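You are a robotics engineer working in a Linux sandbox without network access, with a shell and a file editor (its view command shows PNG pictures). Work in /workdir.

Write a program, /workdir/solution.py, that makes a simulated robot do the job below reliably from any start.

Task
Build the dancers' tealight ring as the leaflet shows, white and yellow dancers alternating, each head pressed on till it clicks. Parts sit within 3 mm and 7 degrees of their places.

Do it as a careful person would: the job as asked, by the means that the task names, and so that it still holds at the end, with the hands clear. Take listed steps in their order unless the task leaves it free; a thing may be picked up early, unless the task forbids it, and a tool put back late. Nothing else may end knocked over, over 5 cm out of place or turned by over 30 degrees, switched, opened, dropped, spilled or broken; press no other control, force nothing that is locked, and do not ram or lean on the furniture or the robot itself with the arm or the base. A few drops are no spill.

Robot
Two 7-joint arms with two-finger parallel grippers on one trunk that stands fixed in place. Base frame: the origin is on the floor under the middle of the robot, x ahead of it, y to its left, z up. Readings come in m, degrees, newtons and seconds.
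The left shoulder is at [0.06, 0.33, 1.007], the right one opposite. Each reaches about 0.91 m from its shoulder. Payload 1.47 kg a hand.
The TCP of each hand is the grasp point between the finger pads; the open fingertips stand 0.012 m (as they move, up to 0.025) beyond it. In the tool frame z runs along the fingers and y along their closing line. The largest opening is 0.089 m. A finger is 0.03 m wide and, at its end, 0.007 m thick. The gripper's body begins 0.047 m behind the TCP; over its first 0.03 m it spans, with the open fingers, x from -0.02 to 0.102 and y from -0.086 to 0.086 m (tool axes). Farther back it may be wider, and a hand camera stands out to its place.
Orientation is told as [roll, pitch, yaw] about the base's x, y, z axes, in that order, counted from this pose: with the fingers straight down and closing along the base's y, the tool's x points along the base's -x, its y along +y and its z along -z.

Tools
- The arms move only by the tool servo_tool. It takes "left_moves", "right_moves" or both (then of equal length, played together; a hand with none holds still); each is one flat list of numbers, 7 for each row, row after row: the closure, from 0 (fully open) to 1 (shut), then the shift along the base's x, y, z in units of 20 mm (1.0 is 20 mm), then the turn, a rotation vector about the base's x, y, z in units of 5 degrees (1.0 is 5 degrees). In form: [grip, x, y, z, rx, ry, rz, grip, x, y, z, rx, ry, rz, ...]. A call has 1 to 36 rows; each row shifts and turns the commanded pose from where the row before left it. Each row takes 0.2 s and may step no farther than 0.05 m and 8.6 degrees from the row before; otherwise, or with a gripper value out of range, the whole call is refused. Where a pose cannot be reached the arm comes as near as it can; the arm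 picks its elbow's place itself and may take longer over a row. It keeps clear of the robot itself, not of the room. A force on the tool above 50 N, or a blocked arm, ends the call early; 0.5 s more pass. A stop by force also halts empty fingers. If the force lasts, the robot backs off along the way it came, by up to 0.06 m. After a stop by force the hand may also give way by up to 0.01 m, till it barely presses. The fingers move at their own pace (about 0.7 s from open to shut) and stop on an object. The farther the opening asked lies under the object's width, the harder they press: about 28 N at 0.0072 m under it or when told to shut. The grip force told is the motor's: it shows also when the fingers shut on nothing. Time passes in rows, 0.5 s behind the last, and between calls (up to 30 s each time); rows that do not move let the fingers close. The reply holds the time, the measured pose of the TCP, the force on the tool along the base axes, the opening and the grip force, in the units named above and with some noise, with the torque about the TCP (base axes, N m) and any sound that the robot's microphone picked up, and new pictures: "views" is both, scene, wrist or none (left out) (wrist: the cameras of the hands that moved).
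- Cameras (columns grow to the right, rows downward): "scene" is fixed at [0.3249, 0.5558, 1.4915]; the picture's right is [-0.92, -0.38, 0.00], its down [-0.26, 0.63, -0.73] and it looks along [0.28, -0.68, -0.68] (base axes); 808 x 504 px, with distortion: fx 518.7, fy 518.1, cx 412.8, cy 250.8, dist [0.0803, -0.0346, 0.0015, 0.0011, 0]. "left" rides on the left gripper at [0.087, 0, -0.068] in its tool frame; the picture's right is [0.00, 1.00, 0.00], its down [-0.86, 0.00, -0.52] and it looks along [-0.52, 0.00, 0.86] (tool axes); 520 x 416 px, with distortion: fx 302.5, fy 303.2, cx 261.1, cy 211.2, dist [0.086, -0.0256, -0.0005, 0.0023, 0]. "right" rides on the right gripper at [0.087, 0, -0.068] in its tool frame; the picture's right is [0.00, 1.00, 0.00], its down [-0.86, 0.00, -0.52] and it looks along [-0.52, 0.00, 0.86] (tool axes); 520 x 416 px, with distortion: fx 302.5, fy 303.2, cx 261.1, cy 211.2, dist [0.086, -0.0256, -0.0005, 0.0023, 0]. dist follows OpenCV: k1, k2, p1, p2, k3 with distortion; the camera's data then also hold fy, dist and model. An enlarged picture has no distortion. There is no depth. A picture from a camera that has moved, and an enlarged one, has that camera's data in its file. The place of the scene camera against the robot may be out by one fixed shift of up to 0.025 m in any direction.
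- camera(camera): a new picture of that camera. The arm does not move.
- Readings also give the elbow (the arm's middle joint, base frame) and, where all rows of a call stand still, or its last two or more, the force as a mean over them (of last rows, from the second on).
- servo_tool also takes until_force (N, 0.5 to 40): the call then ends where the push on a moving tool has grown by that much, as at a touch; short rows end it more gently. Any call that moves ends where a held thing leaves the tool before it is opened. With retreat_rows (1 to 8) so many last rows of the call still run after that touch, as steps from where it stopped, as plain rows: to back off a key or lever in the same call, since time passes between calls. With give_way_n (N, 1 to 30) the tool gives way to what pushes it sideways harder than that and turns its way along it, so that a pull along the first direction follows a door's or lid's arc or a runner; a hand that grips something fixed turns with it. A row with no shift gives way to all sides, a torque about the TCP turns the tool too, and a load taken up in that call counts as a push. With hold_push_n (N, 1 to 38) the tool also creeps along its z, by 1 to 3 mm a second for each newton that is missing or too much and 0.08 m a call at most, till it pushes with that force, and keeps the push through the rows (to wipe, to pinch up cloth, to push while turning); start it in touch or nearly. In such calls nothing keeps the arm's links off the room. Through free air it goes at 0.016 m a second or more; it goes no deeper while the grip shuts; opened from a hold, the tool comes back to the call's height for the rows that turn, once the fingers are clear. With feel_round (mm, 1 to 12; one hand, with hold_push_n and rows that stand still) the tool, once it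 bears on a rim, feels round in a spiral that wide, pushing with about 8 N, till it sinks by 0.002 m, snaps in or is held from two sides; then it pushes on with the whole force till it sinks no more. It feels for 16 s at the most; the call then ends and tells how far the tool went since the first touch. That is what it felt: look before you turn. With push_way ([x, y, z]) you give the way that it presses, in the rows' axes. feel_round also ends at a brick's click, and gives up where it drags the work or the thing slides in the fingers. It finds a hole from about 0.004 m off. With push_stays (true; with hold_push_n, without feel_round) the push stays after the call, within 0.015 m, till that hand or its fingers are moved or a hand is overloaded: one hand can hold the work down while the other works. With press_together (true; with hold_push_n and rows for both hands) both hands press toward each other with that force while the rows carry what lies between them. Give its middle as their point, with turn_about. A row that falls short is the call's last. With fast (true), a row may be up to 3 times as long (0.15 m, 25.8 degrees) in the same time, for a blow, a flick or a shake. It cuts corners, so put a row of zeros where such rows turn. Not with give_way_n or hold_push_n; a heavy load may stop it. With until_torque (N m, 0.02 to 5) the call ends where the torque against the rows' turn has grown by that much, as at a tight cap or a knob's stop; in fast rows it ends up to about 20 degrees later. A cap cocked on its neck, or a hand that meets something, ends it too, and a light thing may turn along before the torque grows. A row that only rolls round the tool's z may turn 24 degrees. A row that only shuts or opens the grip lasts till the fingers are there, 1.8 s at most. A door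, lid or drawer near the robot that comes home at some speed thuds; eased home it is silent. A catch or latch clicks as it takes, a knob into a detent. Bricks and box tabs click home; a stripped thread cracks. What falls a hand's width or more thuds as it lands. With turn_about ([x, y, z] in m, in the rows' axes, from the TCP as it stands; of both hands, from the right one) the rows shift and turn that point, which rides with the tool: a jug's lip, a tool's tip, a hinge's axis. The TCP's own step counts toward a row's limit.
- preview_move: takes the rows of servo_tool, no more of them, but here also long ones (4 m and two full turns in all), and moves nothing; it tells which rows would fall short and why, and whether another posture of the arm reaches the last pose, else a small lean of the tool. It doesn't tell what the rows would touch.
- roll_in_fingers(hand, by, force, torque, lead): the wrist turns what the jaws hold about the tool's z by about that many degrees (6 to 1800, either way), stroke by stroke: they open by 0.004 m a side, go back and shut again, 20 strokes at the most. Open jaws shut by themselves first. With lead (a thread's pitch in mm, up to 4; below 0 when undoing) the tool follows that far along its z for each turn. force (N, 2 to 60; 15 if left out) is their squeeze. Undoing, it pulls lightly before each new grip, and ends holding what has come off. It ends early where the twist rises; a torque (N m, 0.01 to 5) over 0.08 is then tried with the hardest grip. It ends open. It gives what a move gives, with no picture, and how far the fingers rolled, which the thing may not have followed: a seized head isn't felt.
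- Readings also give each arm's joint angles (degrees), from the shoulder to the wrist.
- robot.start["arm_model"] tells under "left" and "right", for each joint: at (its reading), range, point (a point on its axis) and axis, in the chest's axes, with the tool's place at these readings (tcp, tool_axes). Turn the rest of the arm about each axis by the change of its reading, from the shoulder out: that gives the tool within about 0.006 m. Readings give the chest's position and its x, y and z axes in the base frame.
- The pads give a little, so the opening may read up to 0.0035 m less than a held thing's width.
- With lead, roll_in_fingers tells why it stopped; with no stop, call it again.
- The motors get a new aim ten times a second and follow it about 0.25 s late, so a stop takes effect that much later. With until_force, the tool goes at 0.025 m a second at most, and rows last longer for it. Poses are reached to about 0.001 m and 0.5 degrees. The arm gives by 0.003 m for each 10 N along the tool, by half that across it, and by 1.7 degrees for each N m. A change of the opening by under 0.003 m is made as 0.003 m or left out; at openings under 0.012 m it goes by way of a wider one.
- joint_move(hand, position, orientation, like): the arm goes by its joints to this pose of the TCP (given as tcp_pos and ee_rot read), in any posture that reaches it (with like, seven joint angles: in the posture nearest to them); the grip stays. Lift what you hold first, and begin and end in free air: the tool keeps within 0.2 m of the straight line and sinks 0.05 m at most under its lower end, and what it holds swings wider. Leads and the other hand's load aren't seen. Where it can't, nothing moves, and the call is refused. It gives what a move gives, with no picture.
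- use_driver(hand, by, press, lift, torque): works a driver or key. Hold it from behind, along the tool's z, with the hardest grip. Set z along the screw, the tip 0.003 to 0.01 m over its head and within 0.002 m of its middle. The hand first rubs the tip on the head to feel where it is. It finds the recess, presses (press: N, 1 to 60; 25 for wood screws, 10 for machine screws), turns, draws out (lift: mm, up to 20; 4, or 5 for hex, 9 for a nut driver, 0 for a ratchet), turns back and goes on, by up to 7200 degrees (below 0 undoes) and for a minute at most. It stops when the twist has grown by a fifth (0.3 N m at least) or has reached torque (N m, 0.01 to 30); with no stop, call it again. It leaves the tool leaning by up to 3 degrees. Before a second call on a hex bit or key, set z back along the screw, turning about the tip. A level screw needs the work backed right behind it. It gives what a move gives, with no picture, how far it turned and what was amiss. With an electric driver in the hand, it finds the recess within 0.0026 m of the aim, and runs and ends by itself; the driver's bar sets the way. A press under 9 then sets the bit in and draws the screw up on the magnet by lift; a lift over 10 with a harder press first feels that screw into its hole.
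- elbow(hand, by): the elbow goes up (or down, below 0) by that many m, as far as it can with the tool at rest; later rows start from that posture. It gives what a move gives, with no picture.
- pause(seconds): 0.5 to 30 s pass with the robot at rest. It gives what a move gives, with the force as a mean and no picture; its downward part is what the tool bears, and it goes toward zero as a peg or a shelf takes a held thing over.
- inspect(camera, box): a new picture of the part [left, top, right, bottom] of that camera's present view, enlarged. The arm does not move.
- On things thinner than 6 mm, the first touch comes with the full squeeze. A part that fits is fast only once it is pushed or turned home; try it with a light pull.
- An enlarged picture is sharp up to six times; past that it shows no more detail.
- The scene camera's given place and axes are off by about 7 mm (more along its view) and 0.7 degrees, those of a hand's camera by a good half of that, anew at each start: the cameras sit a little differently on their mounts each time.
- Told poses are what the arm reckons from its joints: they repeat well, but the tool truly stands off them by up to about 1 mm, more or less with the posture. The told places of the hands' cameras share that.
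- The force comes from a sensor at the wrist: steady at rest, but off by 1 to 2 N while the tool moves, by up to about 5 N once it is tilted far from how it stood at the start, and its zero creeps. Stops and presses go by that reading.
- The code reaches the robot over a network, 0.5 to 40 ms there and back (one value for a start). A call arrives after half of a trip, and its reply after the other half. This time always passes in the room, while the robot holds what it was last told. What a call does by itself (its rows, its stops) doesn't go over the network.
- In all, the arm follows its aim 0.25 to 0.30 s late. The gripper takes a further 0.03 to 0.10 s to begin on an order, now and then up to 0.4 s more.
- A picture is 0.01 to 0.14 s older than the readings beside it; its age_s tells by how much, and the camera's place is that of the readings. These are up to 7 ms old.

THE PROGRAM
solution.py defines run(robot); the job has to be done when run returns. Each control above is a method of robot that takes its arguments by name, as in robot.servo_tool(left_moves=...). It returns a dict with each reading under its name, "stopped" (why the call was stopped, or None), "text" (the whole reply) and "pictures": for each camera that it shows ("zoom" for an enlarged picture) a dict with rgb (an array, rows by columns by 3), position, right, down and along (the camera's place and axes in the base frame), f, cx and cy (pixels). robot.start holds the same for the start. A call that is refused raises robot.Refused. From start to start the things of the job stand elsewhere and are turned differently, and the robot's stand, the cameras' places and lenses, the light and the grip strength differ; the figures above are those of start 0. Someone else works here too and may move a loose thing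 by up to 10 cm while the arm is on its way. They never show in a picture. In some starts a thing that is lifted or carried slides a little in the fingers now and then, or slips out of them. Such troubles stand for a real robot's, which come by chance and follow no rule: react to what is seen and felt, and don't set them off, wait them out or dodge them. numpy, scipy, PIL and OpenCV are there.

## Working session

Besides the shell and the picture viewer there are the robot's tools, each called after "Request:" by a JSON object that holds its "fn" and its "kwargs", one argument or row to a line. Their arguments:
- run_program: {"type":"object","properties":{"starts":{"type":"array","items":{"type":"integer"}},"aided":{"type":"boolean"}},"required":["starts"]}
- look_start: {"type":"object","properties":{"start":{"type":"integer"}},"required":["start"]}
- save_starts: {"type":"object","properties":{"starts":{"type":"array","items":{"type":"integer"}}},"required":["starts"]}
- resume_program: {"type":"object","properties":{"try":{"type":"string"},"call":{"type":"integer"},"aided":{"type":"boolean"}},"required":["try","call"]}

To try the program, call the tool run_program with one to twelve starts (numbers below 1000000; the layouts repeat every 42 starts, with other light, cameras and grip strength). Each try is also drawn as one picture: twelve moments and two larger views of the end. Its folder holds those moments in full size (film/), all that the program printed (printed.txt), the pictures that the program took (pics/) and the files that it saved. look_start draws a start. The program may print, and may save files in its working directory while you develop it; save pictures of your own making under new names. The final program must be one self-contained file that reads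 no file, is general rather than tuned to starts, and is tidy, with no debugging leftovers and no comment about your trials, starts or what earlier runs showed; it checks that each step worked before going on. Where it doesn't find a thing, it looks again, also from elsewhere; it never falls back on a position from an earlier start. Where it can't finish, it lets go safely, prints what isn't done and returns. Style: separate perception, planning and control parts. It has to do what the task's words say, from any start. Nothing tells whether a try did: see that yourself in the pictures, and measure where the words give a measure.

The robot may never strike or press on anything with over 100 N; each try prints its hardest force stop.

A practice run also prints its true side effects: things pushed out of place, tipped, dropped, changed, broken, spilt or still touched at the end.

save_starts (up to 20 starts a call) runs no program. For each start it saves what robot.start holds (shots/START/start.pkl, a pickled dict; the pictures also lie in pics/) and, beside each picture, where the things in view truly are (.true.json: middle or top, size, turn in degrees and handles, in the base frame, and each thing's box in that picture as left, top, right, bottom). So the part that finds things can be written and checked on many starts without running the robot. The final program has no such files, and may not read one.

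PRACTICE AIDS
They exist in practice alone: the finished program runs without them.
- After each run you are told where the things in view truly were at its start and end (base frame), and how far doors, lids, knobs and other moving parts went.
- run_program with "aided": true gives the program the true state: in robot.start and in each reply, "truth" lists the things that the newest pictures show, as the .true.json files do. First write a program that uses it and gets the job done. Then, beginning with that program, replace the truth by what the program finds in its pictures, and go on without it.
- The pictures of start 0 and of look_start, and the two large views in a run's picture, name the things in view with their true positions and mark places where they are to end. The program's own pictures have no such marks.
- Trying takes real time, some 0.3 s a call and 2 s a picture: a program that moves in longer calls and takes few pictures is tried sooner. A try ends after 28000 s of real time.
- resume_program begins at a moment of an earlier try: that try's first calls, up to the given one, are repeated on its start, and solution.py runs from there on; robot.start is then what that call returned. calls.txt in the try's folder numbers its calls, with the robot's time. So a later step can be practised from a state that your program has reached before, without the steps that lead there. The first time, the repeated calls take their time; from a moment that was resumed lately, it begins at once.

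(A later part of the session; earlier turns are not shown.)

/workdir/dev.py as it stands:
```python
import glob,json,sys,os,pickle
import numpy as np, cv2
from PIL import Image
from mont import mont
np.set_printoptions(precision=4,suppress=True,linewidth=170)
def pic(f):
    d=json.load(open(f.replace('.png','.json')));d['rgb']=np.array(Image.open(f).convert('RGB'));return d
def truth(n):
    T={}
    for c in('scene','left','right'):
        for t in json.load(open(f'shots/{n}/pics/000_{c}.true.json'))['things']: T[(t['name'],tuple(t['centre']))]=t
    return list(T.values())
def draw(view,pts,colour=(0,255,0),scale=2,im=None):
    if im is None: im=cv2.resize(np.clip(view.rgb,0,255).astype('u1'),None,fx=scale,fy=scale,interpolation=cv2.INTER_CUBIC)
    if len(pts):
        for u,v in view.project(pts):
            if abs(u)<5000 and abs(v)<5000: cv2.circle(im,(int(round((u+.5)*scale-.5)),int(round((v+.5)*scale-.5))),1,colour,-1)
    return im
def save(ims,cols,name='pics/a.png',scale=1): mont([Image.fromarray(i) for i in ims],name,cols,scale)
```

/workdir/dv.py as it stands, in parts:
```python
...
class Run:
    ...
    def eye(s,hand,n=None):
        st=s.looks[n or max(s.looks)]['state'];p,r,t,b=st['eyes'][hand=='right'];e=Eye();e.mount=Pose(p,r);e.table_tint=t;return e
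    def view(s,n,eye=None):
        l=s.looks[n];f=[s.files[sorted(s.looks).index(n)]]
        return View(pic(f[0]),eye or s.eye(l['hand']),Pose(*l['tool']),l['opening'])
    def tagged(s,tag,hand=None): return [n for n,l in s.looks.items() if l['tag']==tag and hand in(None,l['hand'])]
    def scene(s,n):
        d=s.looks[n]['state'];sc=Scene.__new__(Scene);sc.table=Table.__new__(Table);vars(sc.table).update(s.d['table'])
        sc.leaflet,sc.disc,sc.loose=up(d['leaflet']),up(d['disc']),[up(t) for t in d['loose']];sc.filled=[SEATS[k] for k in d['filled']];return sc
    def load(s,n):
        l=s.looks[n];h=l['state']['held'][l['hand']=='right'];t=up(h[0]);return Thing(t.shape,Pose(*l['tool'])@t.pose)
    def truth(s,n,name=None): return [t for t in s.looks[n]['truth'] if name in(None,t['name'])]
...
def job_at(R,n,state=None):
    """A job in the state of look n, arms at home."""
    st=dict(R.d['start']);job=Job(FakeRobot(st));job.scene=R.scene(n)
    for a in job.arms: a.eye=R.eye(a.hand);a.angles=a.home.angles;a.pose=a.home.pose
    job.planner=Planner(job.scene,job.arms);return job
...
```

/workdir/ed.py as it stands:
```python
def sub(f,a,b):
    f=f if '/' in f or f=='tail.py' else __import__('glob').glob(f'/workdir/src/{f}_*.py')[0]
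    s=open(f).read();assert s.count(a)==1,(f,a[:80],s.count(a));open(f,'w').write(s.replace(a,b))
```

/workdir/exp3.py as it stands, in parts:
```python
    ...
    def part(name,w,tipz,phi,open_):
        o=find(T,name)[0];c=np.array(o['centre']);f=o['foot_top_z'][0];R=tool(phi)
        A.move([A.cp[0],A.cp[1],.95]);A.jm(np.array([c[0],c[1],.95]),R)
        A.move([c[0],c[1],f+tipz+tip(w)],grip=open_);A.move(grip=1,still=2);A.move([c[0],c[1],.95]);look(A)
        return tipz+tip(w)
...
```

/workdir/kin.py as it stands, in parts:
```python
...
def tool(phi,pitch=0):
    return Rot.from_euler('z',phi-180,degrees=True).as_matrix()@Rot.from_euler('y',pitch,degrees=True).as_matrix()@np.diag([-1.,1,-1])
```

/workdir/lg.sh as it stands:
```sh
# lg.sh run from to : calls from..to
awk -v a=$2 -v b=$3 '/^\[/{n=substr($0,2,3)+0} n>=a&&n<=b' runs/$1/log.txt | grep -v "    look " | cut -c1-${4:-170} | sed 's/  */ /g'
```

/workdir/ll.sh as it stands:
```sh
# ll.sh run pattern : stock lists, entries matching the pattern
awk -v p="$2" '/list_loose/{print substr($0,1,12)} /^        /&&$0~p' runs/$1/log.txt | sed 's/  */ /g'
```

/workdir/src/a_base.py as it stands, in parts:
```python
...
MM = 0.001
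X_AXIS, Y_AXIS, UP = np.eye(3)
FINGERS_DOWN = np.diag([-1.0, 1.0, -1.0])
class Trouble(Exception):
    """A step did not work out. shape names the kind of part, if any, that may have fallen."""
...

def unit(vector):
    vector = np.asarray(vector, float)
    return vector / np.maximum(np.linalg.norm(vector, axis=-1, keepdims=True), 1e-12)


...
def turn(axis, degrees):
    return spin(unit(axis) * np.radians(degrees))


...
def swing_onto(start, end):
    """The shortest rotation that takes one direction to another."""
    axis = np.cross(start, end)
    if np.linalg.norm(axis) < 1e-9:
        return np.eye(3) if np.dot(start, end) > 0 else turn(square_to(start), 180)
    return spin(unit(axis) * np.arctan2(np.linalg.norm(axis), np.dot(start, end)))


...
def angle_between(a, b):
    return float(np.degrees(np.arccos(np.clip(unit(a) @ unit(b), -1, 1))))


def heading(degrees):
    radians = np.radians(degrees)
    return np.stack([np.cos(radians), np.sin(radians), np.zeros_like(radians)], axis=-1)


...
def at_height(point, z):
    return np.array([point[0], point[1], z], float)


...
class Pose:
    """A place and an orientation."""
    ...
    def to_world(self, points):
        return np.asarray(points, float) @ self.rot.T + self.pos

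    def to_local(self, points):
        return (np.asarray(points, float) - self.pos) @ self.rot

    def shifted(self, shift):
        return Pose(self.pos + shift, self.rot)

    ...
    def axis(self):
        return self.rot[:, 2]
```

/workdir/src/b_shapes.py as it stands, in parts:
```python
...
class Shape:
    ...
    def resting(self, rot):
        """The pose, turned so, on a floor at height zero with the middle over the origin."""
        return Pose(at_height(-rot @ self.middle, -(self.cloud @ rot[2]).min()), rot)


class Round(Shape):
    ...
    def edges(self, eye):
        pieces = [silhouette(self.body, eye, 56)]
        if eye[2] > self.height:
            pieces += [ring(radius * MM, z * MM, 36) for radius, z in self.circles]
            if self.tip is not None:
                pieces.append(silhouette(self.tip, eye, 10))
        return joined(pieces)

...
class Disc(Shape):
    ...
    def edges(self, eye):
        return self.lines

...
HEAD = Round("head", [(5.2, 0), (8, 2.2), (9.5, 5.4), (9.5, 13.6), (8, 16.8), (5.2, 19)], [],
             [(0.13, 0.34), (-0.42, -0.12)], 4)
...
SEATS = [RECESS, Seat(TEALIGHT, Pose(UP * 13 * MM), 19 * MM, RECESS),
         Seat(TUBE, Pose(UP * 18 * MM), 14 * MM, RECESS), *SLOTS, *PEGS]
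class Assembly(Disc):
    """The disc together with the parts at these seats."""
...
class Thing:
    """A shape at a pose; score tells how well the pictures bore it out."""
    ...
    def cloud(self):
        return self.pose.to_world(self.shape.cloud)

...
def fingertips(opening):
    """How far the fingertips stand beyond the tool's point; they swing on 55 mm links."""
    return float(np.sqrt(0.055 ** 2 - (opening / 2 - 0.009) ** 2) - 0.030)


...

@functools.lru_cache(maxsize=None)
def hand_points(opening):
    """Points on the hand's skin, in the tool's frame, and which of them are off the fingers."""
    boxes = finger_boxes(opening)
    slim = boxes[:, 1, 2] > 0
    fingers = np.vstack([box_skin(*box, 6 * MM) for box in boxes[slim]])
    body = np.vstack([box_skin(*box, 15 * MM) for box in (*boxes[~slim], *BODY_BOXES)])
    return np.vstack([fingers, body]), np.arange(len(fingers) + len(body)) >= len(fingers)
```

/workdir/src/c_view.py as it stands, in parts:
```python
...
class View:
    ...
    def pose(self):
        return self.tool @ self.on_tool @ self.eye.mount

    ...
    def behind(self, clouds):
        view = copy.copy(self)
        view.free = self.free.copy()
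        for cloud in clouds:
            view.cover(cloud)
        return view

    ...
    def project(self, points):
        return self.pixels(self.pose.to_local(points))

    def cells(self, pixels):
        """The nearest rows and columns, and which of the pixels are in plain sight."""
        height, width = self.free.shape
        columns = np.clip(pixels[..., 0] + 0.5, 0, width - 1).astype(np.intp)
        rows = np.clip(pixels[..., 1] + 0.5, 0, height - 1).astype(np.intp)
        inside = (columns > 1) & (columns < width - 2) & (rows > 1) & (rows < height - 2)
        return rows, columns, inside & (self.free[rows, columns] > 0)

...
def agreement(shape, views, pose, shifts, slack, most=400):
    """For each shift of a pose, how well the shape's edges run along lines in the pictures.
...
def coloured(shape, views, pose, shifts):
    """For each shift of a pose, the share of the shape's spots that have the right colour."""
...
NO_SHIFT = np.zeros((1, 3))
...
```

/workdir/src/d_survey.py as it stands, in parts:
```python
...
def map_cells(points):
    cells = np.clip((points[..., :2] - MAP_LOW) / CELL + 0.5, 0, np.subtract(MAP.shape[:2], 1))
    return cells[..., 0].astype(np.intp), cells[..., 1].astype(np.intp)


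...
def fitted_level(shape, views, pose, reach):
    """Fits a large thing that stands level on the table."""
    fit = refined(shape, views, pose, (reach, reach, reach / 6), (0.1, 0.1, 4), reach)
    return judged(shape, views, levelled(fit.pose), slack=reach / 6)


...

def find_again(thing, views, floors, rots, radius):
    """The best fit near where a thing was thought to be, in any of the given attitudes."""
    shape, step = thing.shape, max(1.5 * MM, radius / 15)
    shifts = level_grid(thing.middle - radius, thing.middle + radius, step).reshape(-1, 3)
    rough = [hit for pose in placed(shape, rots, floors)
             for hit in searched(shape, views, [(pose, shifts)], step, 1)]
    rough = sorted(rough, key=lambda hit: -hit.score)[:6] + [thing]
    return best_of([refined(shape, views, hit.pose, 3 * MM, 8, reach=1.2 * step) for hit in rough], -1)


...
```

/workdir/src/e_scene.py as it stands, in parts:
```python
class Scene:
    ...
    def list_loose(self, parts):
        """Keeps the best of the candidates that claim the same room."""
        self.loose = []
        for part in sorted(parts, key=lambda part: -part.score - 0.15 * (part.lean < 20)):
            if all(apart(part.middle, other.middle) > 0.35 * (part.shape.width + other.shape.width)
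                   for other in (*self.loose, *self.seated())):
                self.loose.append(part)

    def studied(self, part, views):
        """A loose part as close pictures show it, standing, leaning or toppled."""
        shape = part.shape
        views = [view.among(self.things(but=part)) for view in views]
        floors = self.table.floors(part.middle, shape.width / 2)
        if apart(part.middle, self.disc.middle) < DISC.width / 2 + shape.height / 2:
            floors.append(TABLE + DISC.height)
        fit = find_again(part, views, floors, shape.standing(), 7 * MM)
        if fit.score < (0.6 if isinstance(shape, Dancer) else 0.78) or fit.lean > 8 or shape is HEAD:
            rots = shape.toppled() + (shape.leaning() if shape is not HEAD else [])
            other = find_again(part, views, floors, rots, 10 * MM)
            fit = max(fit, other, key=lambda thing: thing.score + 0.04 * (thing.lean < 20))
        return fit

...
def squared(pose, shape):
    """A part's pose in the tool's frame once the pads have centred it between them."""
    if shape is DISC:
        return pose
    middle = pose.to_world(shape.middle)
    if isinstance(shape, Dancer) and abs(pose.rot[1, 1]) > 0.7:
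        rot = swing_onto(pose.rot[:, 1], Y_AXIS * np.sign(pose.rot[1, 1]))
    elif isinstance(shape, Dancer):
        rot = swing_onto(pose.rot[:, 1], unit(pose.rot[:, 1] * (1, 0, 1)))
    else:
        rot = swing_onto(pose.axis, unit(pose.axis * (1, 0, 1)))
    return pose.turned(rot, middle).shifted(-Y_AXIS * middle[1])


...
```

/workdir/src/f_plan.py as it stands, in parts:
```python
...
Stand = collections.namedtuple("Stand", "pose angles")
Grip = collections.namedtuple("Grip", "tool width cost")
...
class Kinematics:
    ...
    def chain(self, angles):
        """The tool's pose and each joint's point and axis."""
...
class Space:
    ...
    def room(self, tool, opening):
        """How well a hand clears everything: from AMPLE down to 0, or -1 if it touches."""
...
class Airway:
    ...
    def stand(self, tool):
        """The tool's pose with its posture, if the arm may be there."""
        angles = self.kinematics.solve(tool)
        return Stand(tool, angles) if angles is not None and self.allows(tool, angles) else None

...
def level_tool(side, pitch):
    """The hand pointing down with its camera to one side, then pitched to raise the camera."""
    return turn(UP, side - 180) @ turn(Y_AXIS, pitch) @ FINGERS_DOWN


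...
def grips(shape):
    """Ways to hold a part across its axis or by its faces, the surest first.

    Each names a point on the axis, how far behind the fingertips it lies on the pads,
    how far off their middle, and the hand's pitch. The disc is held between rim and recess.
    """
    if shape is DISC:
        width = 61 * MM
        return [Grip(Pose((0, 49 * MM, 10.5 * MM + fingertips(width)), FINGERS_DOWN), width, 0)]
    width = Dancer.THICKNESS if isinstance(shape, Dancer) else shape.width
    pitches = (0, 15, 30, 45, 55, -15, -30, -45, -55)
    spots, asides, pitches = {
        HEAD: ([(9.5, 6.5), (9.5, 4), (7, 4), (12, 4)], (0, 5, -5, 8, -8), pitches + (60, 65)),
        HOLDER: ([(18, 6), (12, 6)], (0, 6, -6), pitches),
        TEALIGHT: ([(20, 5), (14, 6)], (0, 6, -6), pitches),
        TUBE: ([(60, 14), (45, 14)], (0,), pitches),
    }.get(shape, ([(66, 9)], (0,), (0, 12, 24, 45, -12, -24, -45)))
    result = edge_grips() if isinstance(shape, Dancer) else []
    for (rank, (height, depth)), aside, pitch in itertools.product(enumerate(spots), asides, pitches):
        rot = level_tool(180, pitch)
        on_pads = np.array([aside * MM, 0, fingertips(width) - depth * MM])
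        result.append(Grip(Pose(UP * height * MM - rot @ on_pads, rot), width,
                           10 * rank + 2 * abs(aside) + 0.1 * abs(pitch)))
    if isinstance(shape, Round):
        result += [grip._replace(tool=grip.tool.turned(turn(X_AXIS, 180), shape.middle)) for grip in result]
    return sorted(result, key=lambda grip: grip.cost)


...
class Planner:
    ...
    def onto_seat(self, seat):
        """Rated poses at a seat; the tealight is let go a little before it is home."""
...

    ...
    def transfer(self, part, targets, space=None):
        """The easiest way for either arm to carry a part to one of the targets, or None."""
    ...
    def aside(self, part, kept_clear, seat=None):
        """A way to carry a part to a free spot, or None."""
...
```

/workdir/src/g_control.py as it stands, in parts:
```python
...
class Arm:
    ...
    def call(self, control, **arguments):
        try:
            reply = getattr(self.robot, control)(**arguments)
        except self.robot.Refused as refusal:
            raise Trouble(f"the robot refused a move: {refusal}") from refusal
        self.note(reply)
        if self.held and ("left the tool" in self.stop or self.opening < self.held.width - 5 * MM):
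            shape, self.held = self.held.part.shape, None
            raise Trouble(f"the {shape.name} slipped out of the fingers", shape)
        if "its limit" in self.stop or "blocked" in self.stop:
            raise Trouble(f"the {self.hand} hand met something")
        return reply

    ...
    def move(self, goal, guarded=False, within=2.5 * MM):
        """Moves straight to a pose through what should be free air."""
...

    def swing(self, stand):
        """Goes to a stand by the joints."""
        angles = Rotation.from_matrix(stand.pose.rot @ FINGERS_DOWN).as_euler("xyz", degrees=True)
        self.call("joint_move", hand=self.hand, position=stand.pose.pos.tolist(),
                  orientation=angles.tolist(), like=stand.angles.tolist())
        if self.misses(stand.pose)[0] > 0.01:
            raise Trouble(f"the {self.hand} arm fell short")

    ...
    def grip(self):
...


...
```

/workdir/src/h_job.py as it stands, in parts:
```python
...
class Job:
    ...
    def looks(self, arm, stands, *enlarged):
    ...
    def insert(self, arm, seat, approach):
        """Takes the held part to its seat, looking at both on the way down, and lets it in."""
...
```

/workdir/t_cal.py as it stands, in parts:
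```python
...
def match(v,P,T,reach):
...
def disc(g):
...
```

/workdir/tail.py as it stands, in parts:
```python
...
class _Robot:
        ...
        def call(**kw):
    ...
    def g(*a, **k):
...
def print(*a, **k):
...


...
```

```bash
cd /workdir && cp -r src src_bak_018 && cat > /tmp/p.py <<'EOF'
from ed import sub
sub('d', '''def find_again(thing, views, floors, rots, radius):
    """The best fit near where a thing was thought to be, in any of the given attitudes."""
    shape, step = thing.shape, max(1.5 * MM, radius / 15)
''','''def find_again(thing, views, floors, rots, radius):
    """The best fit near where a thing was thought to be, in any of the given attitudes.

    A head is nearly a ball, so its fit is kept from leaning either way.
    """
    shape, step = thing.shape, max(1.5 * MM, radius / 15)
    twist = (0.1, 0.1, 10) if shape is HEAD else 8
''')
sub('d','''hit.pose, 3 * MM, 8, reach=1.2 * step)''','''hit.pose, 3 * MM, twist, reach=1.2 * step)''')
sub('e','''            fit = max(fit, other, key=lambda thing: thing.score + 0.04 * (thing.lean < 20))''',
'''            favour = 0.01 if shape is HEAD else 0.04
            fit = max(fit, other, key=lambda thing: thing.score + favour * (thing.lean < 20))''')
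sub('e','''    middle = pose.to_world(shape.middle)
    if isinstance(shape, Dancer) and abs(pose.rot[1, 1]) > 0.7:
        rot = swing_onto(pose.rot[:, 1], Y_AXIS * np.sign(pose.rot[1, 1]))
    elif isinstance(shape, Dancer):
        rot = swing_onto(pose.rot[:, 1], unit(pose.rot[:, 1] * (1, 0, 1)))
    else:
        rot = swing_onto(pose.axis, unit(pose.axis * (1, 0, 1)))
    return''','''    middle = pose.to_world(shape.middle)
    normal = pose.rot[:, 1] if isinstance(shape, Dancer) else pose.axis
    rot = swing_onto(normal, unit(normal * ((0, 1, 0) if abs(normal[1]) > 0.7 else (1, 0, 1))))
    return''')
sub('f','''@functools.lru_cache(maxsize=None)
def grips(shape):''','''def end_grips():
    """Ways to hold a lying head by its two ends."""
    on_pads = [UP * (fingertips(HEAD.height) - depth * MM) for depth in (6.5, 4)]
    rots = [turn(Y_AXIS, 90) @ level_tool(side, 0) for side in (0, 180)]
    return [Grip(Pose(HEAD.middle - rot @ spot, rot), HEAD.height, 50 + 10 * rank)
            for (rank, spot), rot in itertools.product(enumerate(on_pads), rots)]


@functools.lru_cache(maxsize=None)
def grips(shape):''')
sub('f','''for grip in result]
    return sorted(result, key''','''for grip in result]
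    return sorted(result + (end_grips() if shape is HEAD else []), key''')
sub('f','''rots = [turn(Y_AXIS, 90) @ level_tool(side, 0) for side in (0, 180)]''','''rots = [turn(Y_AXIS, 90) @ level_tool(side, 0) for side in (90, 270)]''')
sub('g','''    def swing(self, stand):
        """Goes to a stand by the joints."""
        angles = Rotation.from_matrix(stand.pose.rot @ FINGERS_DOWN).as_euler("xyz", degrees=True)
        self.call("joint_move", hand=self.hand, position=stand.pose.pos.tolist(),
                  orientation=angles.tolist(), like=stand.angles.tolist())
        if self.misses''','''    def swing(self, stand, halvings=3):
        """Goes to a stand by the joints; if the robot finds no way, by halves or by straight pieces."""
        angles = Rotation.from_matrix(stand.pose.rot @ FINGERS_DOWN).as_euler("xyz", degrees=True)
        try:
            self.call("joint_move", hand=self.hand, position=stand.pose.pos.tolist(),
                      orientation=angles.tolist(), like=stand.angles.tolist())
        except Refusal:
            if not halvings:
                return self.move(stand.pose, within=6 * MM)
            halfway = (self.angles + stand.angles) / 2
            for stop in (Stand(self.kinematics.chain(halfway)[0], halfway), stand):
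                self.swing(stop, halvings - 1)
        if self.misses''')
sub('g','''raise Trouble(f"the robot refused a move: {refusal}") from refusal''','''raise Refusal(f"the robot refused a move: {refusal}") from refusal''')
sub('a','''def unit(vector):''','''class Refusal(Trouble):
    """The robot would not make a move, and nothing has moved."""


def unit(vector):''')
EOF
python /tmp/p.py && cat > cover2.py <<'EOF'
from dv import *
R=Run(sys.argv[1]);job=job_at(R,R.tagged('insert')[0]);sc,pl=job.scene,job.planner
sc.filled=SEATS[:9];seat=SEATS[9];sh=job.arms[1].kinematics.shoulder
print([np.round(g.tool.rot,2).tolist() for g in end_grips()[:2]])
for r in (.66,.70,.74,.78,.82,.86):
    row=[]
    for rot in [np.eye(3),turn(X_AXIS,180)]+[turn(heading(y),90) for y in range(0,360,30)]:
        p=at_height(sh+X_AXIS*r,0);p[2]=sc.table.ground[map_cells(p)]
        t=Thing(HEAD,HEAD.resting(rot).shifted(p),.8);sc.loose=[t]
        a=pl.transfer(t,pl.onto_seat(seat))
        b=a or pl.aside(t,[sc.disc.middle],seat)
        row.append(f'{angle_between(a.put.tool.axis,-UP):3.0f}' if a else ('  U' if b.put.part.axis[2]>.9 else '  E' if b.grip.cost>=50 and abs(b.grip.tool.rot[2,1])>.9 else '  L') if b else '  -')
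    print(r,p[2],''.join(row))
EOF
time python cover2.py 018_start58; python - <<'EOF'
import json,glob,numpy as np
o=[]
for f in sorted(glob.glob('/workdir/shots/*/pics/000_scene.true.json')):
    d=json.load(open(f));d=d['things'] if isinstance(d,dict) else d
    for t in d:
        if t['name']=='bead head':
            c=t['centre'];o.append((round(float(np.hypot(c[0]-.06,c[1]+.33)),2),t['tilt']))
print(np.percentile([a for a,b in o],[0,10,50,75,90,100]),[x for x in o if x[1]>20])
EOF
```

```text
[[[-0.0, 0.0, -1.0], [1.0, 0.0, 0.0], [0.0, -1.0, -0.0]], [[-0.0, -0.0, -1.0], [-1.0, 0.0, 0.0], [0.0, 1.0, -0.0]]]
0.66 0.7400000095367432   0  L  U  E  E  E  E  E 30 30  U 30  U  U
0.7 0.7400000095367432   0  L  E  L  E  E  E  L  E 30  U 30  U  U
0.74 0.7400000095367432  15  L  E  L  L  L  L  L  E 30  U 30  U  U
0.78 0.7400000095367432  15  L  E  L  L  L  L  L  E 30  U 30  U  L
0.82 0.7400000095367432  30  L  -  -  L  L  L  -  -  - 30 30 30  -
0.86 0.7400000095367432  45  L  -  -  L  L  L  -  -  - 30 30 30  -
[0.29 0.36 0.49 0.6  0.66 0.8 ] [(0.32, 90), (0.71, 90), (0.63, 180), (0.42, 90), (0.57, 90), (0.43, 180)]
real	4m47.428s
user	5m4.015s
sys	0m1.261s
```

```bash
cd /workdir && cat > /tmp/p.py <<'EOF'
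from ed import sub
sub('f','''def end_grips():
    """Ways to hold a lying head by its two ends."""
    on_pads = [UP * (fingertips(HEAD.height) - depth * MM) for depth in (6.5, 4)]
    rots = [turn(Y_AXIS, 90) @ level_tool(side, 0) for side in (90, 270)]
    return [Grip(Pose(HEAD.middle - rot @ spot, rot), HEAD.height, 50 + 10 * rank)
            for (rank, spot), rot in itertools.product(enumerate(on_pads), rots)]
''','''def ball_grips():
    """Ways to hold a lying head by its ends or aslant, which serve only to move it."""
    width, result = HEAD.width + MM, []
    for side, (pitch, aside) in itertools.product((45, 90, 135, 225, 270, 315), ((0, 0), (30, 4), (45, 6))):
        rot = turn(Y_AXIS, 90) @ level_tool(side, pitch)
        on_pads = np.array([aside * MM, 0, fingertips(width) - 4.5 * MM])
        result.append(Grip(Pose(HEAD.middle - rot @ on_pads, rot), width, 60 + side % 90 + aside))
    return result
''')
sub('f','''(end_grips() if''','''(ball_grips() if''')
sub('e','''    rot = swing_onto(normal, unit(normal * ((0, 1, 0) if abs(normal[1]) > 0.7 else (1, 0, 1))))
''','''    rot = swing_onto(normal, unit(normal * (abs(normal[1]) < 0.87, abs(normal[1]) > 0.5, abs(normal[1]) < 0.87)))
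''')
sub('e','''    rot = swing_onto(normal, unit(normal * (abs(normal[1]) < 0.87, abs(normal[1]) > 0.5, abs(normal[1]) < 0.87)))
''','''    across, along = abs(normal[1]) > 0.5, abs(normal[1]) < 0.87
    rot = swing_onto(normal, unit(normal * (along, across, along)))
''')
EOF
python /tmp/p.py && sed -i 's/^print(\[np.round.*//; s/for r in (.66,.70,.74,.78,.82,.86)/for r in (.82,.86)/; s/b.grip.cost>=50 and abs(b.grip.tool.rot\[2,1\])>.9/abs(b.grip.tool.rot[2,1])>.5/' cover2.py && time python cover2.py 018_start58; python - <<'EOF'
import os;os.chdir('/workdir')
import sys;sys.path.insert(0,'/workdir')
from dv import *
for p in (30,45):
    rot=level_tool(180,p)
    for a in (-6,0,6):
        on=np.array([a*MM,0,fingertips(.02)-4.5*MM]);T=Pose(UP*9.5*MM-rot@on,rot)
        print(p,a,T.to_world(hand_points(.02)[0])[:,2].min()*1e3)
EOF
```

```text
0.82 0.7400000095367432  30  L  -  -  L  L  L  -  -  - 30 30 30  -
0.86 0.7400000095367432  45  L  -  -  L  L  L  -  -  - 30 30 30  -
30 -6 2.602885682970027
30 0 -0.3971143170299757
30 6 -3.397114317029975
45 -6 1.368272016354706
45 0 -2.874368670764578
45 6 -7.117009357883862
real	1m52.815s
user	1m57.265s
sys	0m0.402s
```

```bash
cd /workdir && python - <<'EOF'
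from ed import sub
sub('f','''np.array([aside * MM, 0, fingertips(width) - 4.5 * MM])''','''np.array([-aside * MM, 0, fingertips(width) - 4 * MM])''')
EOF
time python cover2.py 018_start58
```

```text
0.82 0.7400000095367432  30  L  E  E  E  L  E  E  E  E 30 30 30  E
0.86 0.7400000095367432  45  L  E  E  E  L  E  E  E  E 30 30 30  E
real	1m41.842s
user	1m48.628s
sys	0m0.503s
```

```bash
cd /workdir && grep -v "    look \|    \. \|holds " runs/018_start53/log.txt | awk '/^\[/{n=substr($0,2,3)+0} n>=176&&n<=245' | cut -c1-200 | sed 's/  */ /g' | grep -v seen_at_seat | head -90
```

```text
[180 275.5] in_hand white dancer [0.5539 0.2321 0.905 ] lean 11.8 yaw 80.5 sc 0.67 | err [ 0.9 0.1 -0. ] tilt 12 yaw -99.0 change [-0.3 -0.4 -0.3] (0.0s)
[182 277.2] in_hand white dancer [0.6453 0.0607 0.9056] lean 0.5 yaw 103.4 sc 0.68 | err [ 0.3 -0.3 -0.4] tilt 0 yaw -77.0 change [-0.2 -0.3 0.1] (0.0s)
[182 277.2] follow_disc disc [0.5858 0.0467 0.749 ] lean 0.0 yaw 13.5 sc 0.85 | err [ 0.8 -0.3 0. ] tilt 0 yaw -76.0 (0.0s)
[184 278.8] in_hand white dancer [0.6453 0.0614 0.817 ] lean 0.2 yaw 103.4 sc 0.72 | err [0.3 0.4 0. ] tilt 1 yaw -77.0 change [-0. 0.1 0.1] (0.0s)
[184 278.8] follow_disc disc [0.5864 0.0461 0.749 ] lean 0.0 yaw 13.6 sc 0.84 | err [ 1.4 -0.9 0. ] tilt 0 yaw -76.0 (0.0s)
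[191 288.6] ==== STEP filled 4 real 460
[191 288.6] two_lookouts left (0.0s)
[195 292.8] studied white dancer [0.6293 0.3115 0.7912] lean 0.1 yaw 80.6 sc 0.67 | err [ 0.3 -0.5 0.2] tilt 0 yaw -99.0 (0.7s)
[195 292.8] transfer left grip [ 0. 0. 82.] pitch 0 open 0.028 [[0.629 0.312 0.83 ] tilt 0 cam 81 c3] [[0.544 0.09 0.83 ] tilt 0 cam 44 c17] (0.1s)
[198 297.3] confirmed white dancer [0.6281 0.3113 0.7912] lean 0.1 yaw 80.7 sc 0.00 | err [-0.9 -0.7 0.2] tilt 0 yaw -99.0 (0.0s)
[200 298.7] confirmed white dancer [0.6288 0.3115 0.7912] lean 0.1 yaw 80.8 sc 0.00 | err [-0.2 -0.5 0.2] tilt 0 yaw -99.0 (0.0s)
[206 306.0] in_hand white dancer [0.6288 0.3117 0.9048] lean 0.1 yaw -99.7 sc 0.63 | err [-0.2 -0.3 -0.2] tilt 0 yaw -100.0 change [ 0.1 -0.1 0. ] (0.0s)
[208 308.0] in_hand white dancer [0.5452 0.0914 0.9051] lean 0.2 yaw -136.2 sc 0.67 | err [-0.8 -0.6 0.1] tilt 0 yaw -136.0 change [ 0. 0.2 -0.1] (0.0s)
[208 308.0] follow_disc disc [0.5867 0.0461 0.749 ] lean 0.0 yaw 13.3 sc 0.81 | err [0.7 0.1 0. ] tilt 0 yaw -77.0 (0.0s)
[210 310.5] in_hand white dancer [0.5444 0.0893 0.8173] lean 0.2 yaw -136.7 sc 0.69 | err [0.4 0.3 0.3] tilt 0 yaw -137.0 change [ 0.5 0.1 -0. ] (0.0s)
[210 310.5] follow_disc disc [0.5858 0.0463 0.749 ] lean 0.0 yaw 13.3 sc 0.82 | err [-0.2 0.3 0. ] tilt 0 yaw -77.0 (0.0s)
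[216 317.7] ==== STEP filled 5 real 496
[216 317.7] !!!! TROUBLE no loose white dancer is in sight @ fill/choose
[216 317.7] ==== STEP filled 5 real 496
[231 338.0] find_disc disc [0.5856 0.0466 0.749 ] lean 0.0 yaw 13.4 sc 0.70 | err [-0.4 0.6 0. ] tilt 0 yaw -77.0 ; leaflet [0.7403 0.0217 0.8699] lean 0.0 yaw 5.6 sc 0.77 (0.4s)
[231 338.0] two_lookouts left (0.0s)
[235 344.7] follow_disc disc [0.5856 0.046 0.749 ] lean 0.0 yaw 13.2 sc 0.82 | err [-0.4 -0. 0. ] tilt 0 yaw -77.0 (0.1s)
[241 356.1] list_loose 
 head [ 0.5377 -0.4369 0.7487] lean 0.1 yaw -0.0 sc 0.79
 head [ 0.41 -0.3014 0.7486] lean 0.4 yaw 0.0 sc 0.78
 head [ 0.5197 -0.2291 0.7565] lean 0.4 yaw 0.0 sc 0.70
 head [ 0.4139 -0.1869 0.7575] lean 0.1 yaw -0.0 sc 0.67
 head [ 0.7021 -0.2206 0.758 ] lean 0.3 yaw -0.0 sc 0.66
 head [ 0.4054 -0.1201 0.749 ] lean 0.0 yaw -0.0 sc 0.66
 yellow dancer [0.5602 0.3226 0.7918] lean 0.1 yaw 80.9 sc 0.54
 yellow dancer [0.4767 0.245 0.7918] lean 0.4 yaw 81.1 sc 0.53
 yellow dancer [0.6146 0.2226 0.7921] lean 0.3 yaw 80.8 sc 0.52
 head [0.5264 0.2171 0.7624] lean 0.3 yaw -0.0 sc 0.50
 head [0.4787 0.3417 0.7515] lean 0.1 yaw -0.0 sc 0.39
 head [0.5044 0.228 0.7606] lean 0.2 yaw -0.0 sc 0.39 (0.0s)
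[241 356.1] ==== STEP filled 5 real 587
[241 356.1] !!!! TROUBLE no loose white dancer is in sight @ fill/choose
[241 356.1] ==== STEP filled 5 real 587
```

```bash
cd /workdir && bash ll.sh 018_start53 dancer | cut -c1-120 | head -50; python - <<'EOF'
from dv import *
R=Run('018_start53')
ns=R.tagged('take_stock');print(ns)
print([(t['name'],np.round(t['centre'],3),t['tilt']) for t in R.truth(ns[0]) if t['name']=='dancer'])
ims=[R.view(n).rgb.astype(np.uint8)[...,::-1] for n in ns[:6]]
cv2.imwrite('pics/a.png',np.vstack([np.hstack(ims[:3]),np.hstack(ims[3:6])]))
EOF
```

```text
[ 47 72.8]
 white dancer [0.4915 0.3338 0.7911] lean 0.2 yaw 80.7 sc 0.57
 yellow dancer [0.4771 0.2448 0.7911] lean 0.3 yaw 80.9 sc 0.55
 white dancer [0.5462 0.2335 0.7912] lean 0.1 yaw 80.8 sc 0.54
 yellow dancer [0.5607 0.3225 0.7912] lean 0.1 yaw 80.9 sc 0.54
 yellow dancer [0.6157 0.2222 0.791 ] lean 0.2 yaw 80.7 sc 0.51
 white dancer [0.6301 0.3113 0.7912] lean 0.2 yaw 81.1 sc 0.51
[165 222.8]
 white dancer [0.554 0.2326 0.791 ] lean 11.7 yaw 80.8 sc 0.58
 yellow dancer [0.5607 0.3229 0.7909] lean 0.1 yaw 81.1 sc 0.54
 white dancer [0.6306 0.312 0.7903] lean 0.1 yaw 81.2 sc 0.51
 yellow dancer [0.477 0.245 0.7914] lean 0.2 yaw 81.0 sc 0.50
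 yellow dancer [0.6162 0.2228 0.7904] lean 0.4 yaw 80.8 sc 0.48
[241 356.1]
 yellow dancer [0.5602 0.3226 0.7918] lean 0.1 yaw 80.9 sc 0.54
 yellow dancer [0.4767 0.245 0.7918] lean 0.4 yaw 81.1 sc 0.53
 yellow dancer [0.6146 0.2226 0.7921] lean 0.3 yaw 80.8 sc 0.52
[266 424.3]
 yellow dancer [0.5607 0.3226 0.7913] lean 0.1 yaw 81.0 sc 0.53
 yellow dancer [0.4771 0.2449 0.7913] lean 0.5 yaw 81.0 sc 0.53
 yellow dancer [0.6155 0.2224 0.7915] lean 0.0 yaw 81.0 sc 0.52
 white dancer [0.5205 0.2346 0.7639] lean 89.8 yaw -31.8 sc 0.66
[333 557.7]
 yellow dancer [0.5924 0.4636 0.7842] lean 0.3 yaw 30.1 sc 0.54
 yellow dancer [0.5603 0.3226 0.792 ] lean 0.0 yaw 80.9 sc 0.53
 yellow dancer [0.6149 0.2227 0.7921] lean 0.2 yaw 80.8 sc 0.53
 white dancer [0.5103 0.1962 0.7559] lean 108.2 yaw -12.2 sc 0.65
[43, 45, 47, 161, 163, 165, 237, 239, 241, 262, 264, 266, 329, 331, 333]
[('dancer', array([0.491, 0.334, 0.791]), 0), ('dancer', array([0.56 , 0.323, 0.791]), 0), ('dancer', array([0.629, 0.312, 0.791]), 0), ('dancer', array([0.615, 0.223, 0.791]), 0), ('dancer', array([0.546, 0.234, 0.791]), 0), ('dancer', array([0.476, 0.245, 0.791]), 0)]
```

View /workdir/pics/a.png

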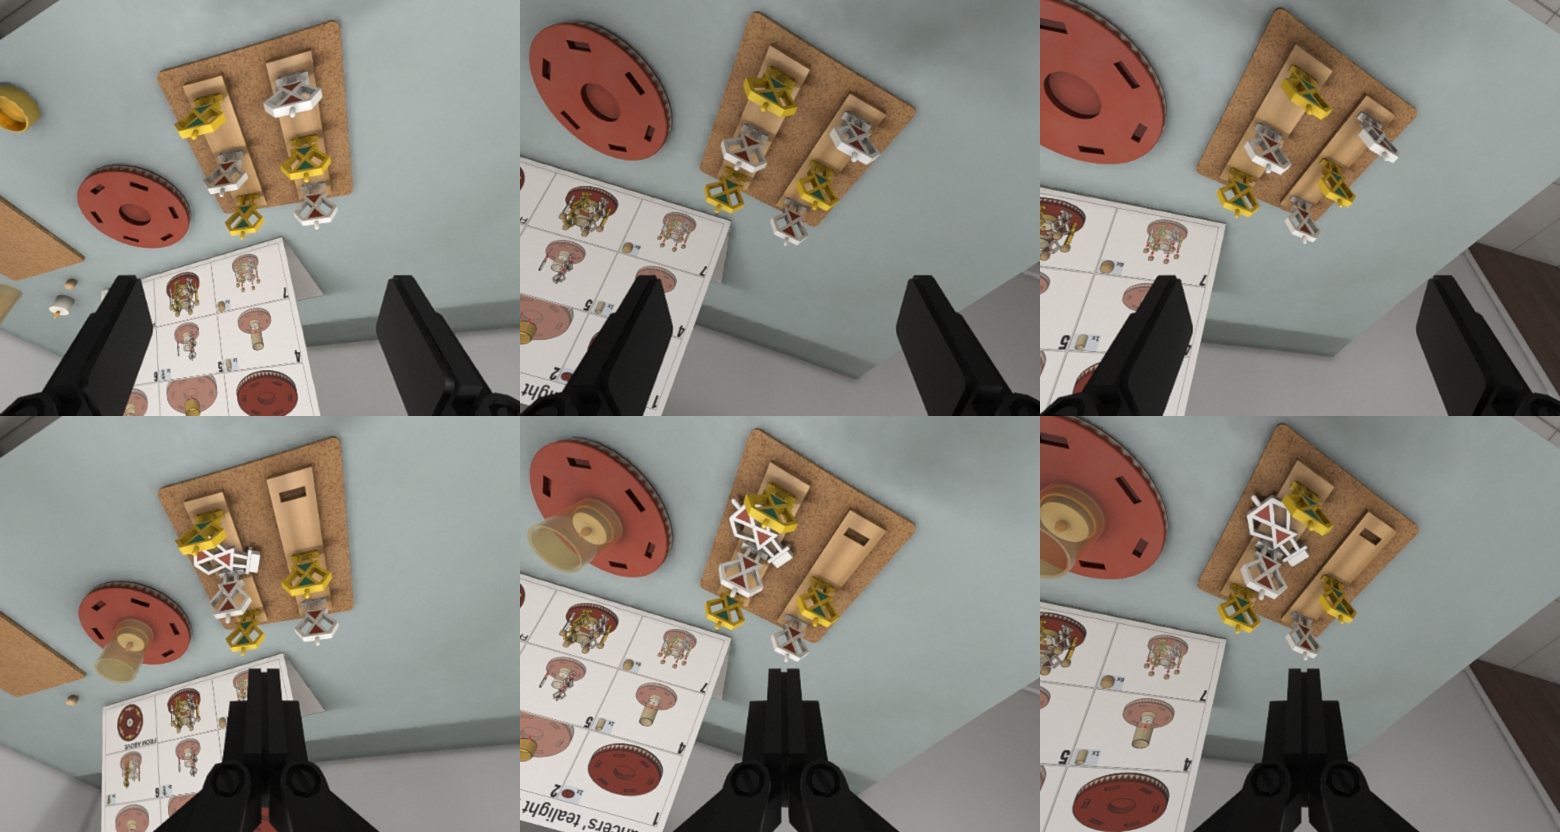

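```bash
cd /workdir && python - <<'EOF'
from ed import sub
sub('e','''        """Keeps the best of the candidates that claim the same room."""
        self.loose = []
        for part in sorted(parts, key=lambda part: -part.score - 0.15 * (part.lean < 20)):
''','''        """Keeps the best of the candidates that claim the same room; much looks like a head."""
        self.loose = []
        for part in sorted(parts, key=lambda part: 0.2 * (part.shape is HEAD) - 0.15 * (part.lean < 20)
                           - part.score):
''')
EOF
grep -v "    look \|    \. \|holds " runs/018_start53/log.txt | awk '/^\[/{n=substr($0,2,3)+0} n>=266&&n<=380' | cut -c1-200 | sed 's/  */ /g' | grep -v "seen_at_seat\|^ \|follow_disc\|transfer None" | head -60; bash lg.sh 018_start53 366 376 | grep "\. "
```

```text
[266 424.3] list_loose 
[266 424.3] ==== STEP filled 5 real 690
[266 424.3] two_lookouts left (0.0s)
[270 458.1] studied white dancer [0.5206 0.235 0.7615] lean 89.9 yaw -31.8 sc 0.81 | err [-0.4 -0. -0.5] tilt 90 yaw 148.0 (4.8s)
[270 458.1] two_lookouts left (0.0s)
[274 467.4] studied yellow dancer [0.4765 0.2452 0.7915] lean 0.0 yaw 81.0 sc 0.71 | err [0.5 0.2 0.5] tilt 0 yaw -99.0 (0.6s)
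[274 467.4] transfer left grip [ 0. 0. 82.] pitch 0 open 0.028 [[0.476 0.245 0.83 ] tilt 0 cam -99 c17] [[0.592 0.464 0.822] tilt 0 cam 30 c5] (0.1s)
[277 474.3] confirmed yellow dancer [0.4769 0.2454 0.7914] lean 0.0 yaw 81.0 sc 0.00 | err [0.9 0.4 0.4] tilt 0 yaw -99.0 (0.0s)
[279 475.7] confirmed yellow dancer [0.4771 0.2451 0.7915] lean 0.0 yaw 80.9 sc 0.00 | err [1.1 0.1 0.5] tilt 0 yaw -99.0 (0.0s)
[285 483.1] in_hand yellow dancer [0.4776 0.2453 0.9041] lean 0.1 yaw 81.1 sc 0.67 | err [ 0.6 -0.7 0.1] tilt 0 yaw -99.0 change [ 0.1 -0.4 0.1] (0.0s)
[287 486.0] in_hand yellow dancer [0.5916 0.4641 0.9047] lean 0.2 yaw -149.9 sc 0.60 | err [ 0.6 0.1 -0.3] tilt 0 yaw 30.0 change [ 0.2 0.4 -0.2] (0.0s)
[292 492.0] ==== STEP filled 5 real 748
[292 492.0] two_lookouts left (0.0s)
[297 496.4] studied white dancer [0.5215 0.2339 0.7637] lean 89.6 yaw -31.5 sc 0.78 | err [ 0.5 -1.1 1.7] tilt 90 yaw 148.0 (4.1s)
[297 496.4] transfer right grip [ 0. 23. 62.] pitch -50 open 0.072 [[0.512 0.218 0.787] tilt 40 cam 58 c70] [[ 0.562 -0.034 0.81 ] tilt 50 cam -107 c83] (0.2s)
[301 506.4] confirmed white dancer [0.5197 0.2346 0.7637] lean 89.5 yaw -31.7 sc 0.00 | err [-1.3 -0.4 1.7] tilt 90 yaw 148.0 (0.0s)
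[303 508.0] confirmed white dancer [0.521 0.2339 0.7635] lean 89.5 yaw -31.8 sc 0.00 | err [-0. -1.1 1.5] tilt 90 yaw 148.0 (0.0s)
[308 515.1] !!!! TROUBLE the white dancer slipped out of the fingers @ fill/pick/rise/move/line/rows/call
[308 515.1] ==== STEP filled 5 real 771
[323 532.4] find_disc disc [0.5856 0.0464 0.749 ] lean 0.0 yaw 13.4 sc 0.72 | err [-0.4 0.4 0. ] tilt 0 yaw -77.0 ; leaflet [0.7403 0.0217 0.8699] lean 0.0 yaw 5.6 sc 0.77 (0.3s)
[323 532.4] two_lookouts left (0.0s)
[333 557.7] list_loose 
[333 557.7] ==== STEP filled 5 real 868
[333 557.7] two_lookouts left (0.0s)
[337 592.6] studied white dancer [0.51 0.1966 0.7551] lean 107.8 yaw -12.2 sc 0.82 | err [-0. 0.6 0.1] tilt 108 yaw 168.0 (4.3s)
[337 592.6] transfer left grip [ 0. 0. 82.] pitch 0 open 0.028 [[0.47 0.522 0.822] tilt 0 cam 180 c17] [[ 0.568 -0.012 0.83 ] tilt 0 cam -17 c45] (0.1s)
[337 592.6] transfer right grip [ 0. 0. 82.] pitch 0 open 0.028 [[0.406 0.114 0.822] tilt 0 cam -0 c15] [[ 0.568 -0.012 0.83 ] tilt 0 cam 163 c31] (0.1s)
[337 592.6] transfer left grip [ 0. 0. 82.] pitch 0 open 0.028 [[0.456 0.46 0.822] tilt 0 cam -0 c26] [[ 0.568 -0.012 0.83 ] tilt 0 cam -17 c28] (0.1s)
[337 592.6] transfer left grip [ 0. 0. 82.] pitch 0 open 0.028 [[0.406 0.002 0.822] tilt 0 cam -0 c28] [[ 0.568 -0.012 0.83 ] tilt 0 cam -17 c53] (0.2s)
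[337 592.6] transfer left grip [ 0. 21. 68.] pitch -30 open 0.072 [[0.449 0.51 0.765] tilt 60 cam 30 c48] [[0.47 0.501 0.808] tilt 30 cam -90 c25] (0.2s)
[337 592.6] transfer left grip [ 0. 23. 62.] pitch -70 open 0.072 [[0.505 0.172 0.771] tilt 2 cam 78 c43] [[0.454 0.513 0.767] tilt 20 cam 30 c48] (0.1s)
[340 601.3] confirmed white dancer [0.5097 0.1964 0.7551] lean 107.8 yaw -12.3 sc 0.00 | err [-0.3 0.4 0.1] tilt 108 yaw 168.0 (0.0s)
[342 602.9] confirmed white dancer [0.5095 0.1959 0.7551] lean 107.7 yaw -12.3 sc 0.00 | err [-0.5 -0.1 0.1] tilt 108 yaw 168.0 (0.0s)
[348 610.4] in_hand white dancer [0.5095 0.1962 0.8759] lean 107.7 yaw -12.1 sc 0.69 | err [-0.5 0.2 -0.1] tilt 108 yaw 168.0 change [ 0.6 -0.1 0.1] (0.0s)
[350 613.0] in_hand white dancer [0.4697 0.5227 0.8646] lean 90.1 yaw -59.7 sc 0.68 | err [-0.3 -0.3 -0.4] tilt 91 yaw 120.0 change [ 0.3 -0.1 0.1] (0.1s)
[355 619.0] ==== STEP filled 5 real 915
[355 619.0] two_lookouts left (0.1s)
[360 623.9] studied white dancer [0.4695 0.5213 0.7441] lean 89.8 yaw -60.0 sc 0.77 | err [ 0.5 -0.7 0.1] tilt 90 yaw 120.0 (2.8s)
[360 623.9] transfer left grip [ 0. 21. 68.] pitch -30 open 0.072 [[0.449 0.509 0.765] tilt 60 cam 30 c56] [[ 0.562 -0.033 0.816] tilt 30 cam -107 c74] (0.2s)
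[365 633.2] confirmed white dancer [0.4691 0.5212 0.7441] lean 89.8 yaw -60.1 sc 0.00 | err [ 0.1 -0.8 0.1] tilt 90 yaw 120.0 (0.0s)
[367 635.0] confirmed white dancer [0.4694 0.5216 0.7441] lean 89.8 yaw -60.1 sc 0.00 | err [ 0.4 -0.4 0.1] tilt 90 yaw 120.0 (0.0s)
[373 642.2] in_hand white dancer [0.47 0.5216 0.8651] lean 89.7 yaw -60.1 sc 0.83 | err [ 0. -0.4 0.1] tilt 90 yaw 120.0 change [ 0.5 -0. 0.5] (0.0s)
[375 643.9] REFUSED joint_move it found no way there; nothing moved
[375 643.9] !!!! TROUBLE the robot refused a move: it found no way there; nothing moved @ fill/_insert2/insert/travel/fly/swing/call
[375 643.9] ==== STEP filled 5 real 939
[376 643.9] REFUSED joint_move it found no way there; nothing moved
[376 643.9] !!!! TROUBLE the robot refused a move: it found no way there; nothing moved @ look_again/looks/travel/fly/swing/call
[376 643.9] ==== STEP filled 5 real 939
[377 643.9] REFUSED joint_move it found no way there; nothing moved
[377 643.9] !!!! TROUBLE the robot refused a move: it found no way there; nothing moved @ look_again/looks/travel/fly/swing/call
[377 643.9] ==== STEP filled 5 real 939
[378 643.9] REFUSED joint_move it found no way there; nothing moved
[378 643.9] !!!! TROUBLE the robot refused a move: it found no way there; nothing moved @ look_again/looks/travel/fly/swing/call
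[378 643.9] ==== STEP filled 5 real 940
[379 643.9] REFUSED joint_move it found no way there; nothing moved
[379 643.9] !!!! TROUBLE the robot refused a move: it found no way there; nothing moved @ look_again/looks/travel/fly/swing/call
[366 635.0] . servo l 6r g0.19 d[ -0. -0.2 -125.7] -> [0.4479 0.5102 0.7815] F [ 0.7 -0.2 1.7] w 0.0721 
[368 636.0] . servo l 2r g0.19 d[ 1.2 -1.2 -15.3] -> [0.4489 0.5092 0.7741] F [ 0.8 -0.3 1.9] w 0.0721 
[369 637.2] . servo l 2r g0.19 d[ -0.8 0.8 -17.7] {'until_force': 8} -> [0.4486 0.5094 0.7659] F [ 0.9 -0.4 1.8] w 0.0721 
[370 638.9] . servo l 2r g1.00 d[0. 0. 0.] -> [0.4485 0.5094 0.7659] F [ 0.9 -0.5 1.8] w 0.0522 
[371 640.4] . servo l 5r g1.00 d[ 0. 0. 18.8] -> [0.4484 0.5092 0.7806] F [ 0.5 -0.5 1.7] w 0.0522 
[372 642.2] . servo l 6r g1.00 d[ 0. 0. 127.6] -> [0.4484 0.5093 0.8867] F [ 1.1 -0.3 1.6] w 0.0522 
[373 642.2] in_hand white dancer [0.47 0.5216 0.8651] lean 89.7 yaw -60.1 sc 0.83 | err [ 0. -0.4 0.1] tilt 90 yaw 120.0 change [ 0.5 -0. 0.5] (0.0s)
[374 643.9] . joint l -> [0.512 0.4926 0.9061] F [ 0.9 -0.5 0.9] w 0.0522 
```

```bash
cd /workdir && grep -n "!!!!" runs/018_start{42,52,57,58,60,44,47,55,56,59,61}/log.txt | grep -v "refused" | cut -c1-190; python - <<'EOF'
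from dv import *
import re
def weight(shape,view,pose):
    pts,ways=shape.edges(pose.to_local(view.pose.pos));keep=np.linspace(0,len(pts)-1,min(400,len(pts))).astype(int)
    seen=view.cells(view.project(pose.to_world(pts[keep])))[2];return len(pts),round(seen.mean(),2)
for r in ('42','58'):
    R=Run('018_start'+r)
    for l in open(R.dir+'/log.txt'):
        m=re.match(r'\[ *(\d+) .*follow_disc TROUBLE',l)
        if m:
            n=int(m[1]);sc=R.scene(n);v=R.view(n)
            if R.looks[n]['tag']=='insert': v=v.behind([R.load(n).cloud[::5]])
            A=Assembly(sc.filled);f=fitted_level(A,[v],sc.disc.pose,4*MM);print(r,n,R.looks[n]['tag'],weight(A,v,sc.disc.pose),round(f.score,2),(f.pose.pos-sc.disc.pose.pos)*1e3,coloured(A,[v],f.pose,NO_SHIFT),agreement(A,[v],f.pose,NO_SHIFT,.7*MM))
EOF
```

```text
runs/018_start42/log.txt:483:[314  418.7] !!!! TROUBLE the disc is not where it was @ fill/_insert2/insert/aim/follow_disc
runs/018_start42/log.txt:494:[319  423.3] !!!! TROUBLE the disc is not where it was @ carry_on/_insert2/insert/aim/follow_disc
runs/018_start42/log.txt:546:[352  484.2] !!!! TROUBLE the head does not go in @ fill/_insert2/insert
runs/018_start52/log.txt:79:[ 52   84.6] !!!! TROUBLE the disc is not where it was @ make_room/move_disc/pick/confirmed
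runs/018_start58/log.txt:191:[133  191.9] !!!! TROUBLE the disc is not where it was @ fill/_insert2/insert/aim/follow_disc
runs/018_start58/log.txt:201:[137  197.3] !!!! TROUBLE the disc is not where it was @ carry_on/_insert2/insert/aim/follow_disc
runs/018_start58/log.txt:660:[430  573.9] !!!! TROUBLE no hand can take the head @ fill/unblock
runs/018_start58/log.txt:741:[454  615.0] !!!! TROUBLE no hand can take the head @ fill/unblock
runs/018_start58/log.txt:875:[511  692.8] !!!! TROUBLE no hand can take the head @ fill/unblock
runs/018_start58/log.txt:955:[535  732.7] !!!! TROUBLE no hand can take the head @ fill/unblock
runs/018_start58/log.txt:1035:[559  767.8] !!!! TROUBLE no hand can take the head @ fill/unblock
runs/018_start58/log.txt:1143:[602  852.5] !!!! TROUBLE the head does not go in @ fill/_insert2/insert
runs/018_start60/log.txt:451:[291  381.2] !!!! TROUBLE the head is not where it was @ fill/pick/confirmed
runs/018_start60/log.txt:780:[475  624.2] !!!! TROUBLE no loose head is in sight @ fill/choose
42 314 insert (762, np.float64(0.22)) 0.28 [ 0.1017 -0.0171  0.    ] [0.8333] [0.2824]
42 319 insert (768, np.float64(0.25)) 0.3 [-0.4602 -1.3354  0.    ] [0.6667] [0.3046]
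58 133 insert (281, np.float64(0.14)) 0.13 [-0.8015 -1.0087  0.    ] [1.] [0.1268]
58 137 insert (282, np.float64(0.15)) 0.15 [-0.3027 -0.4746  0.    ] [1.] [0.1502]
```

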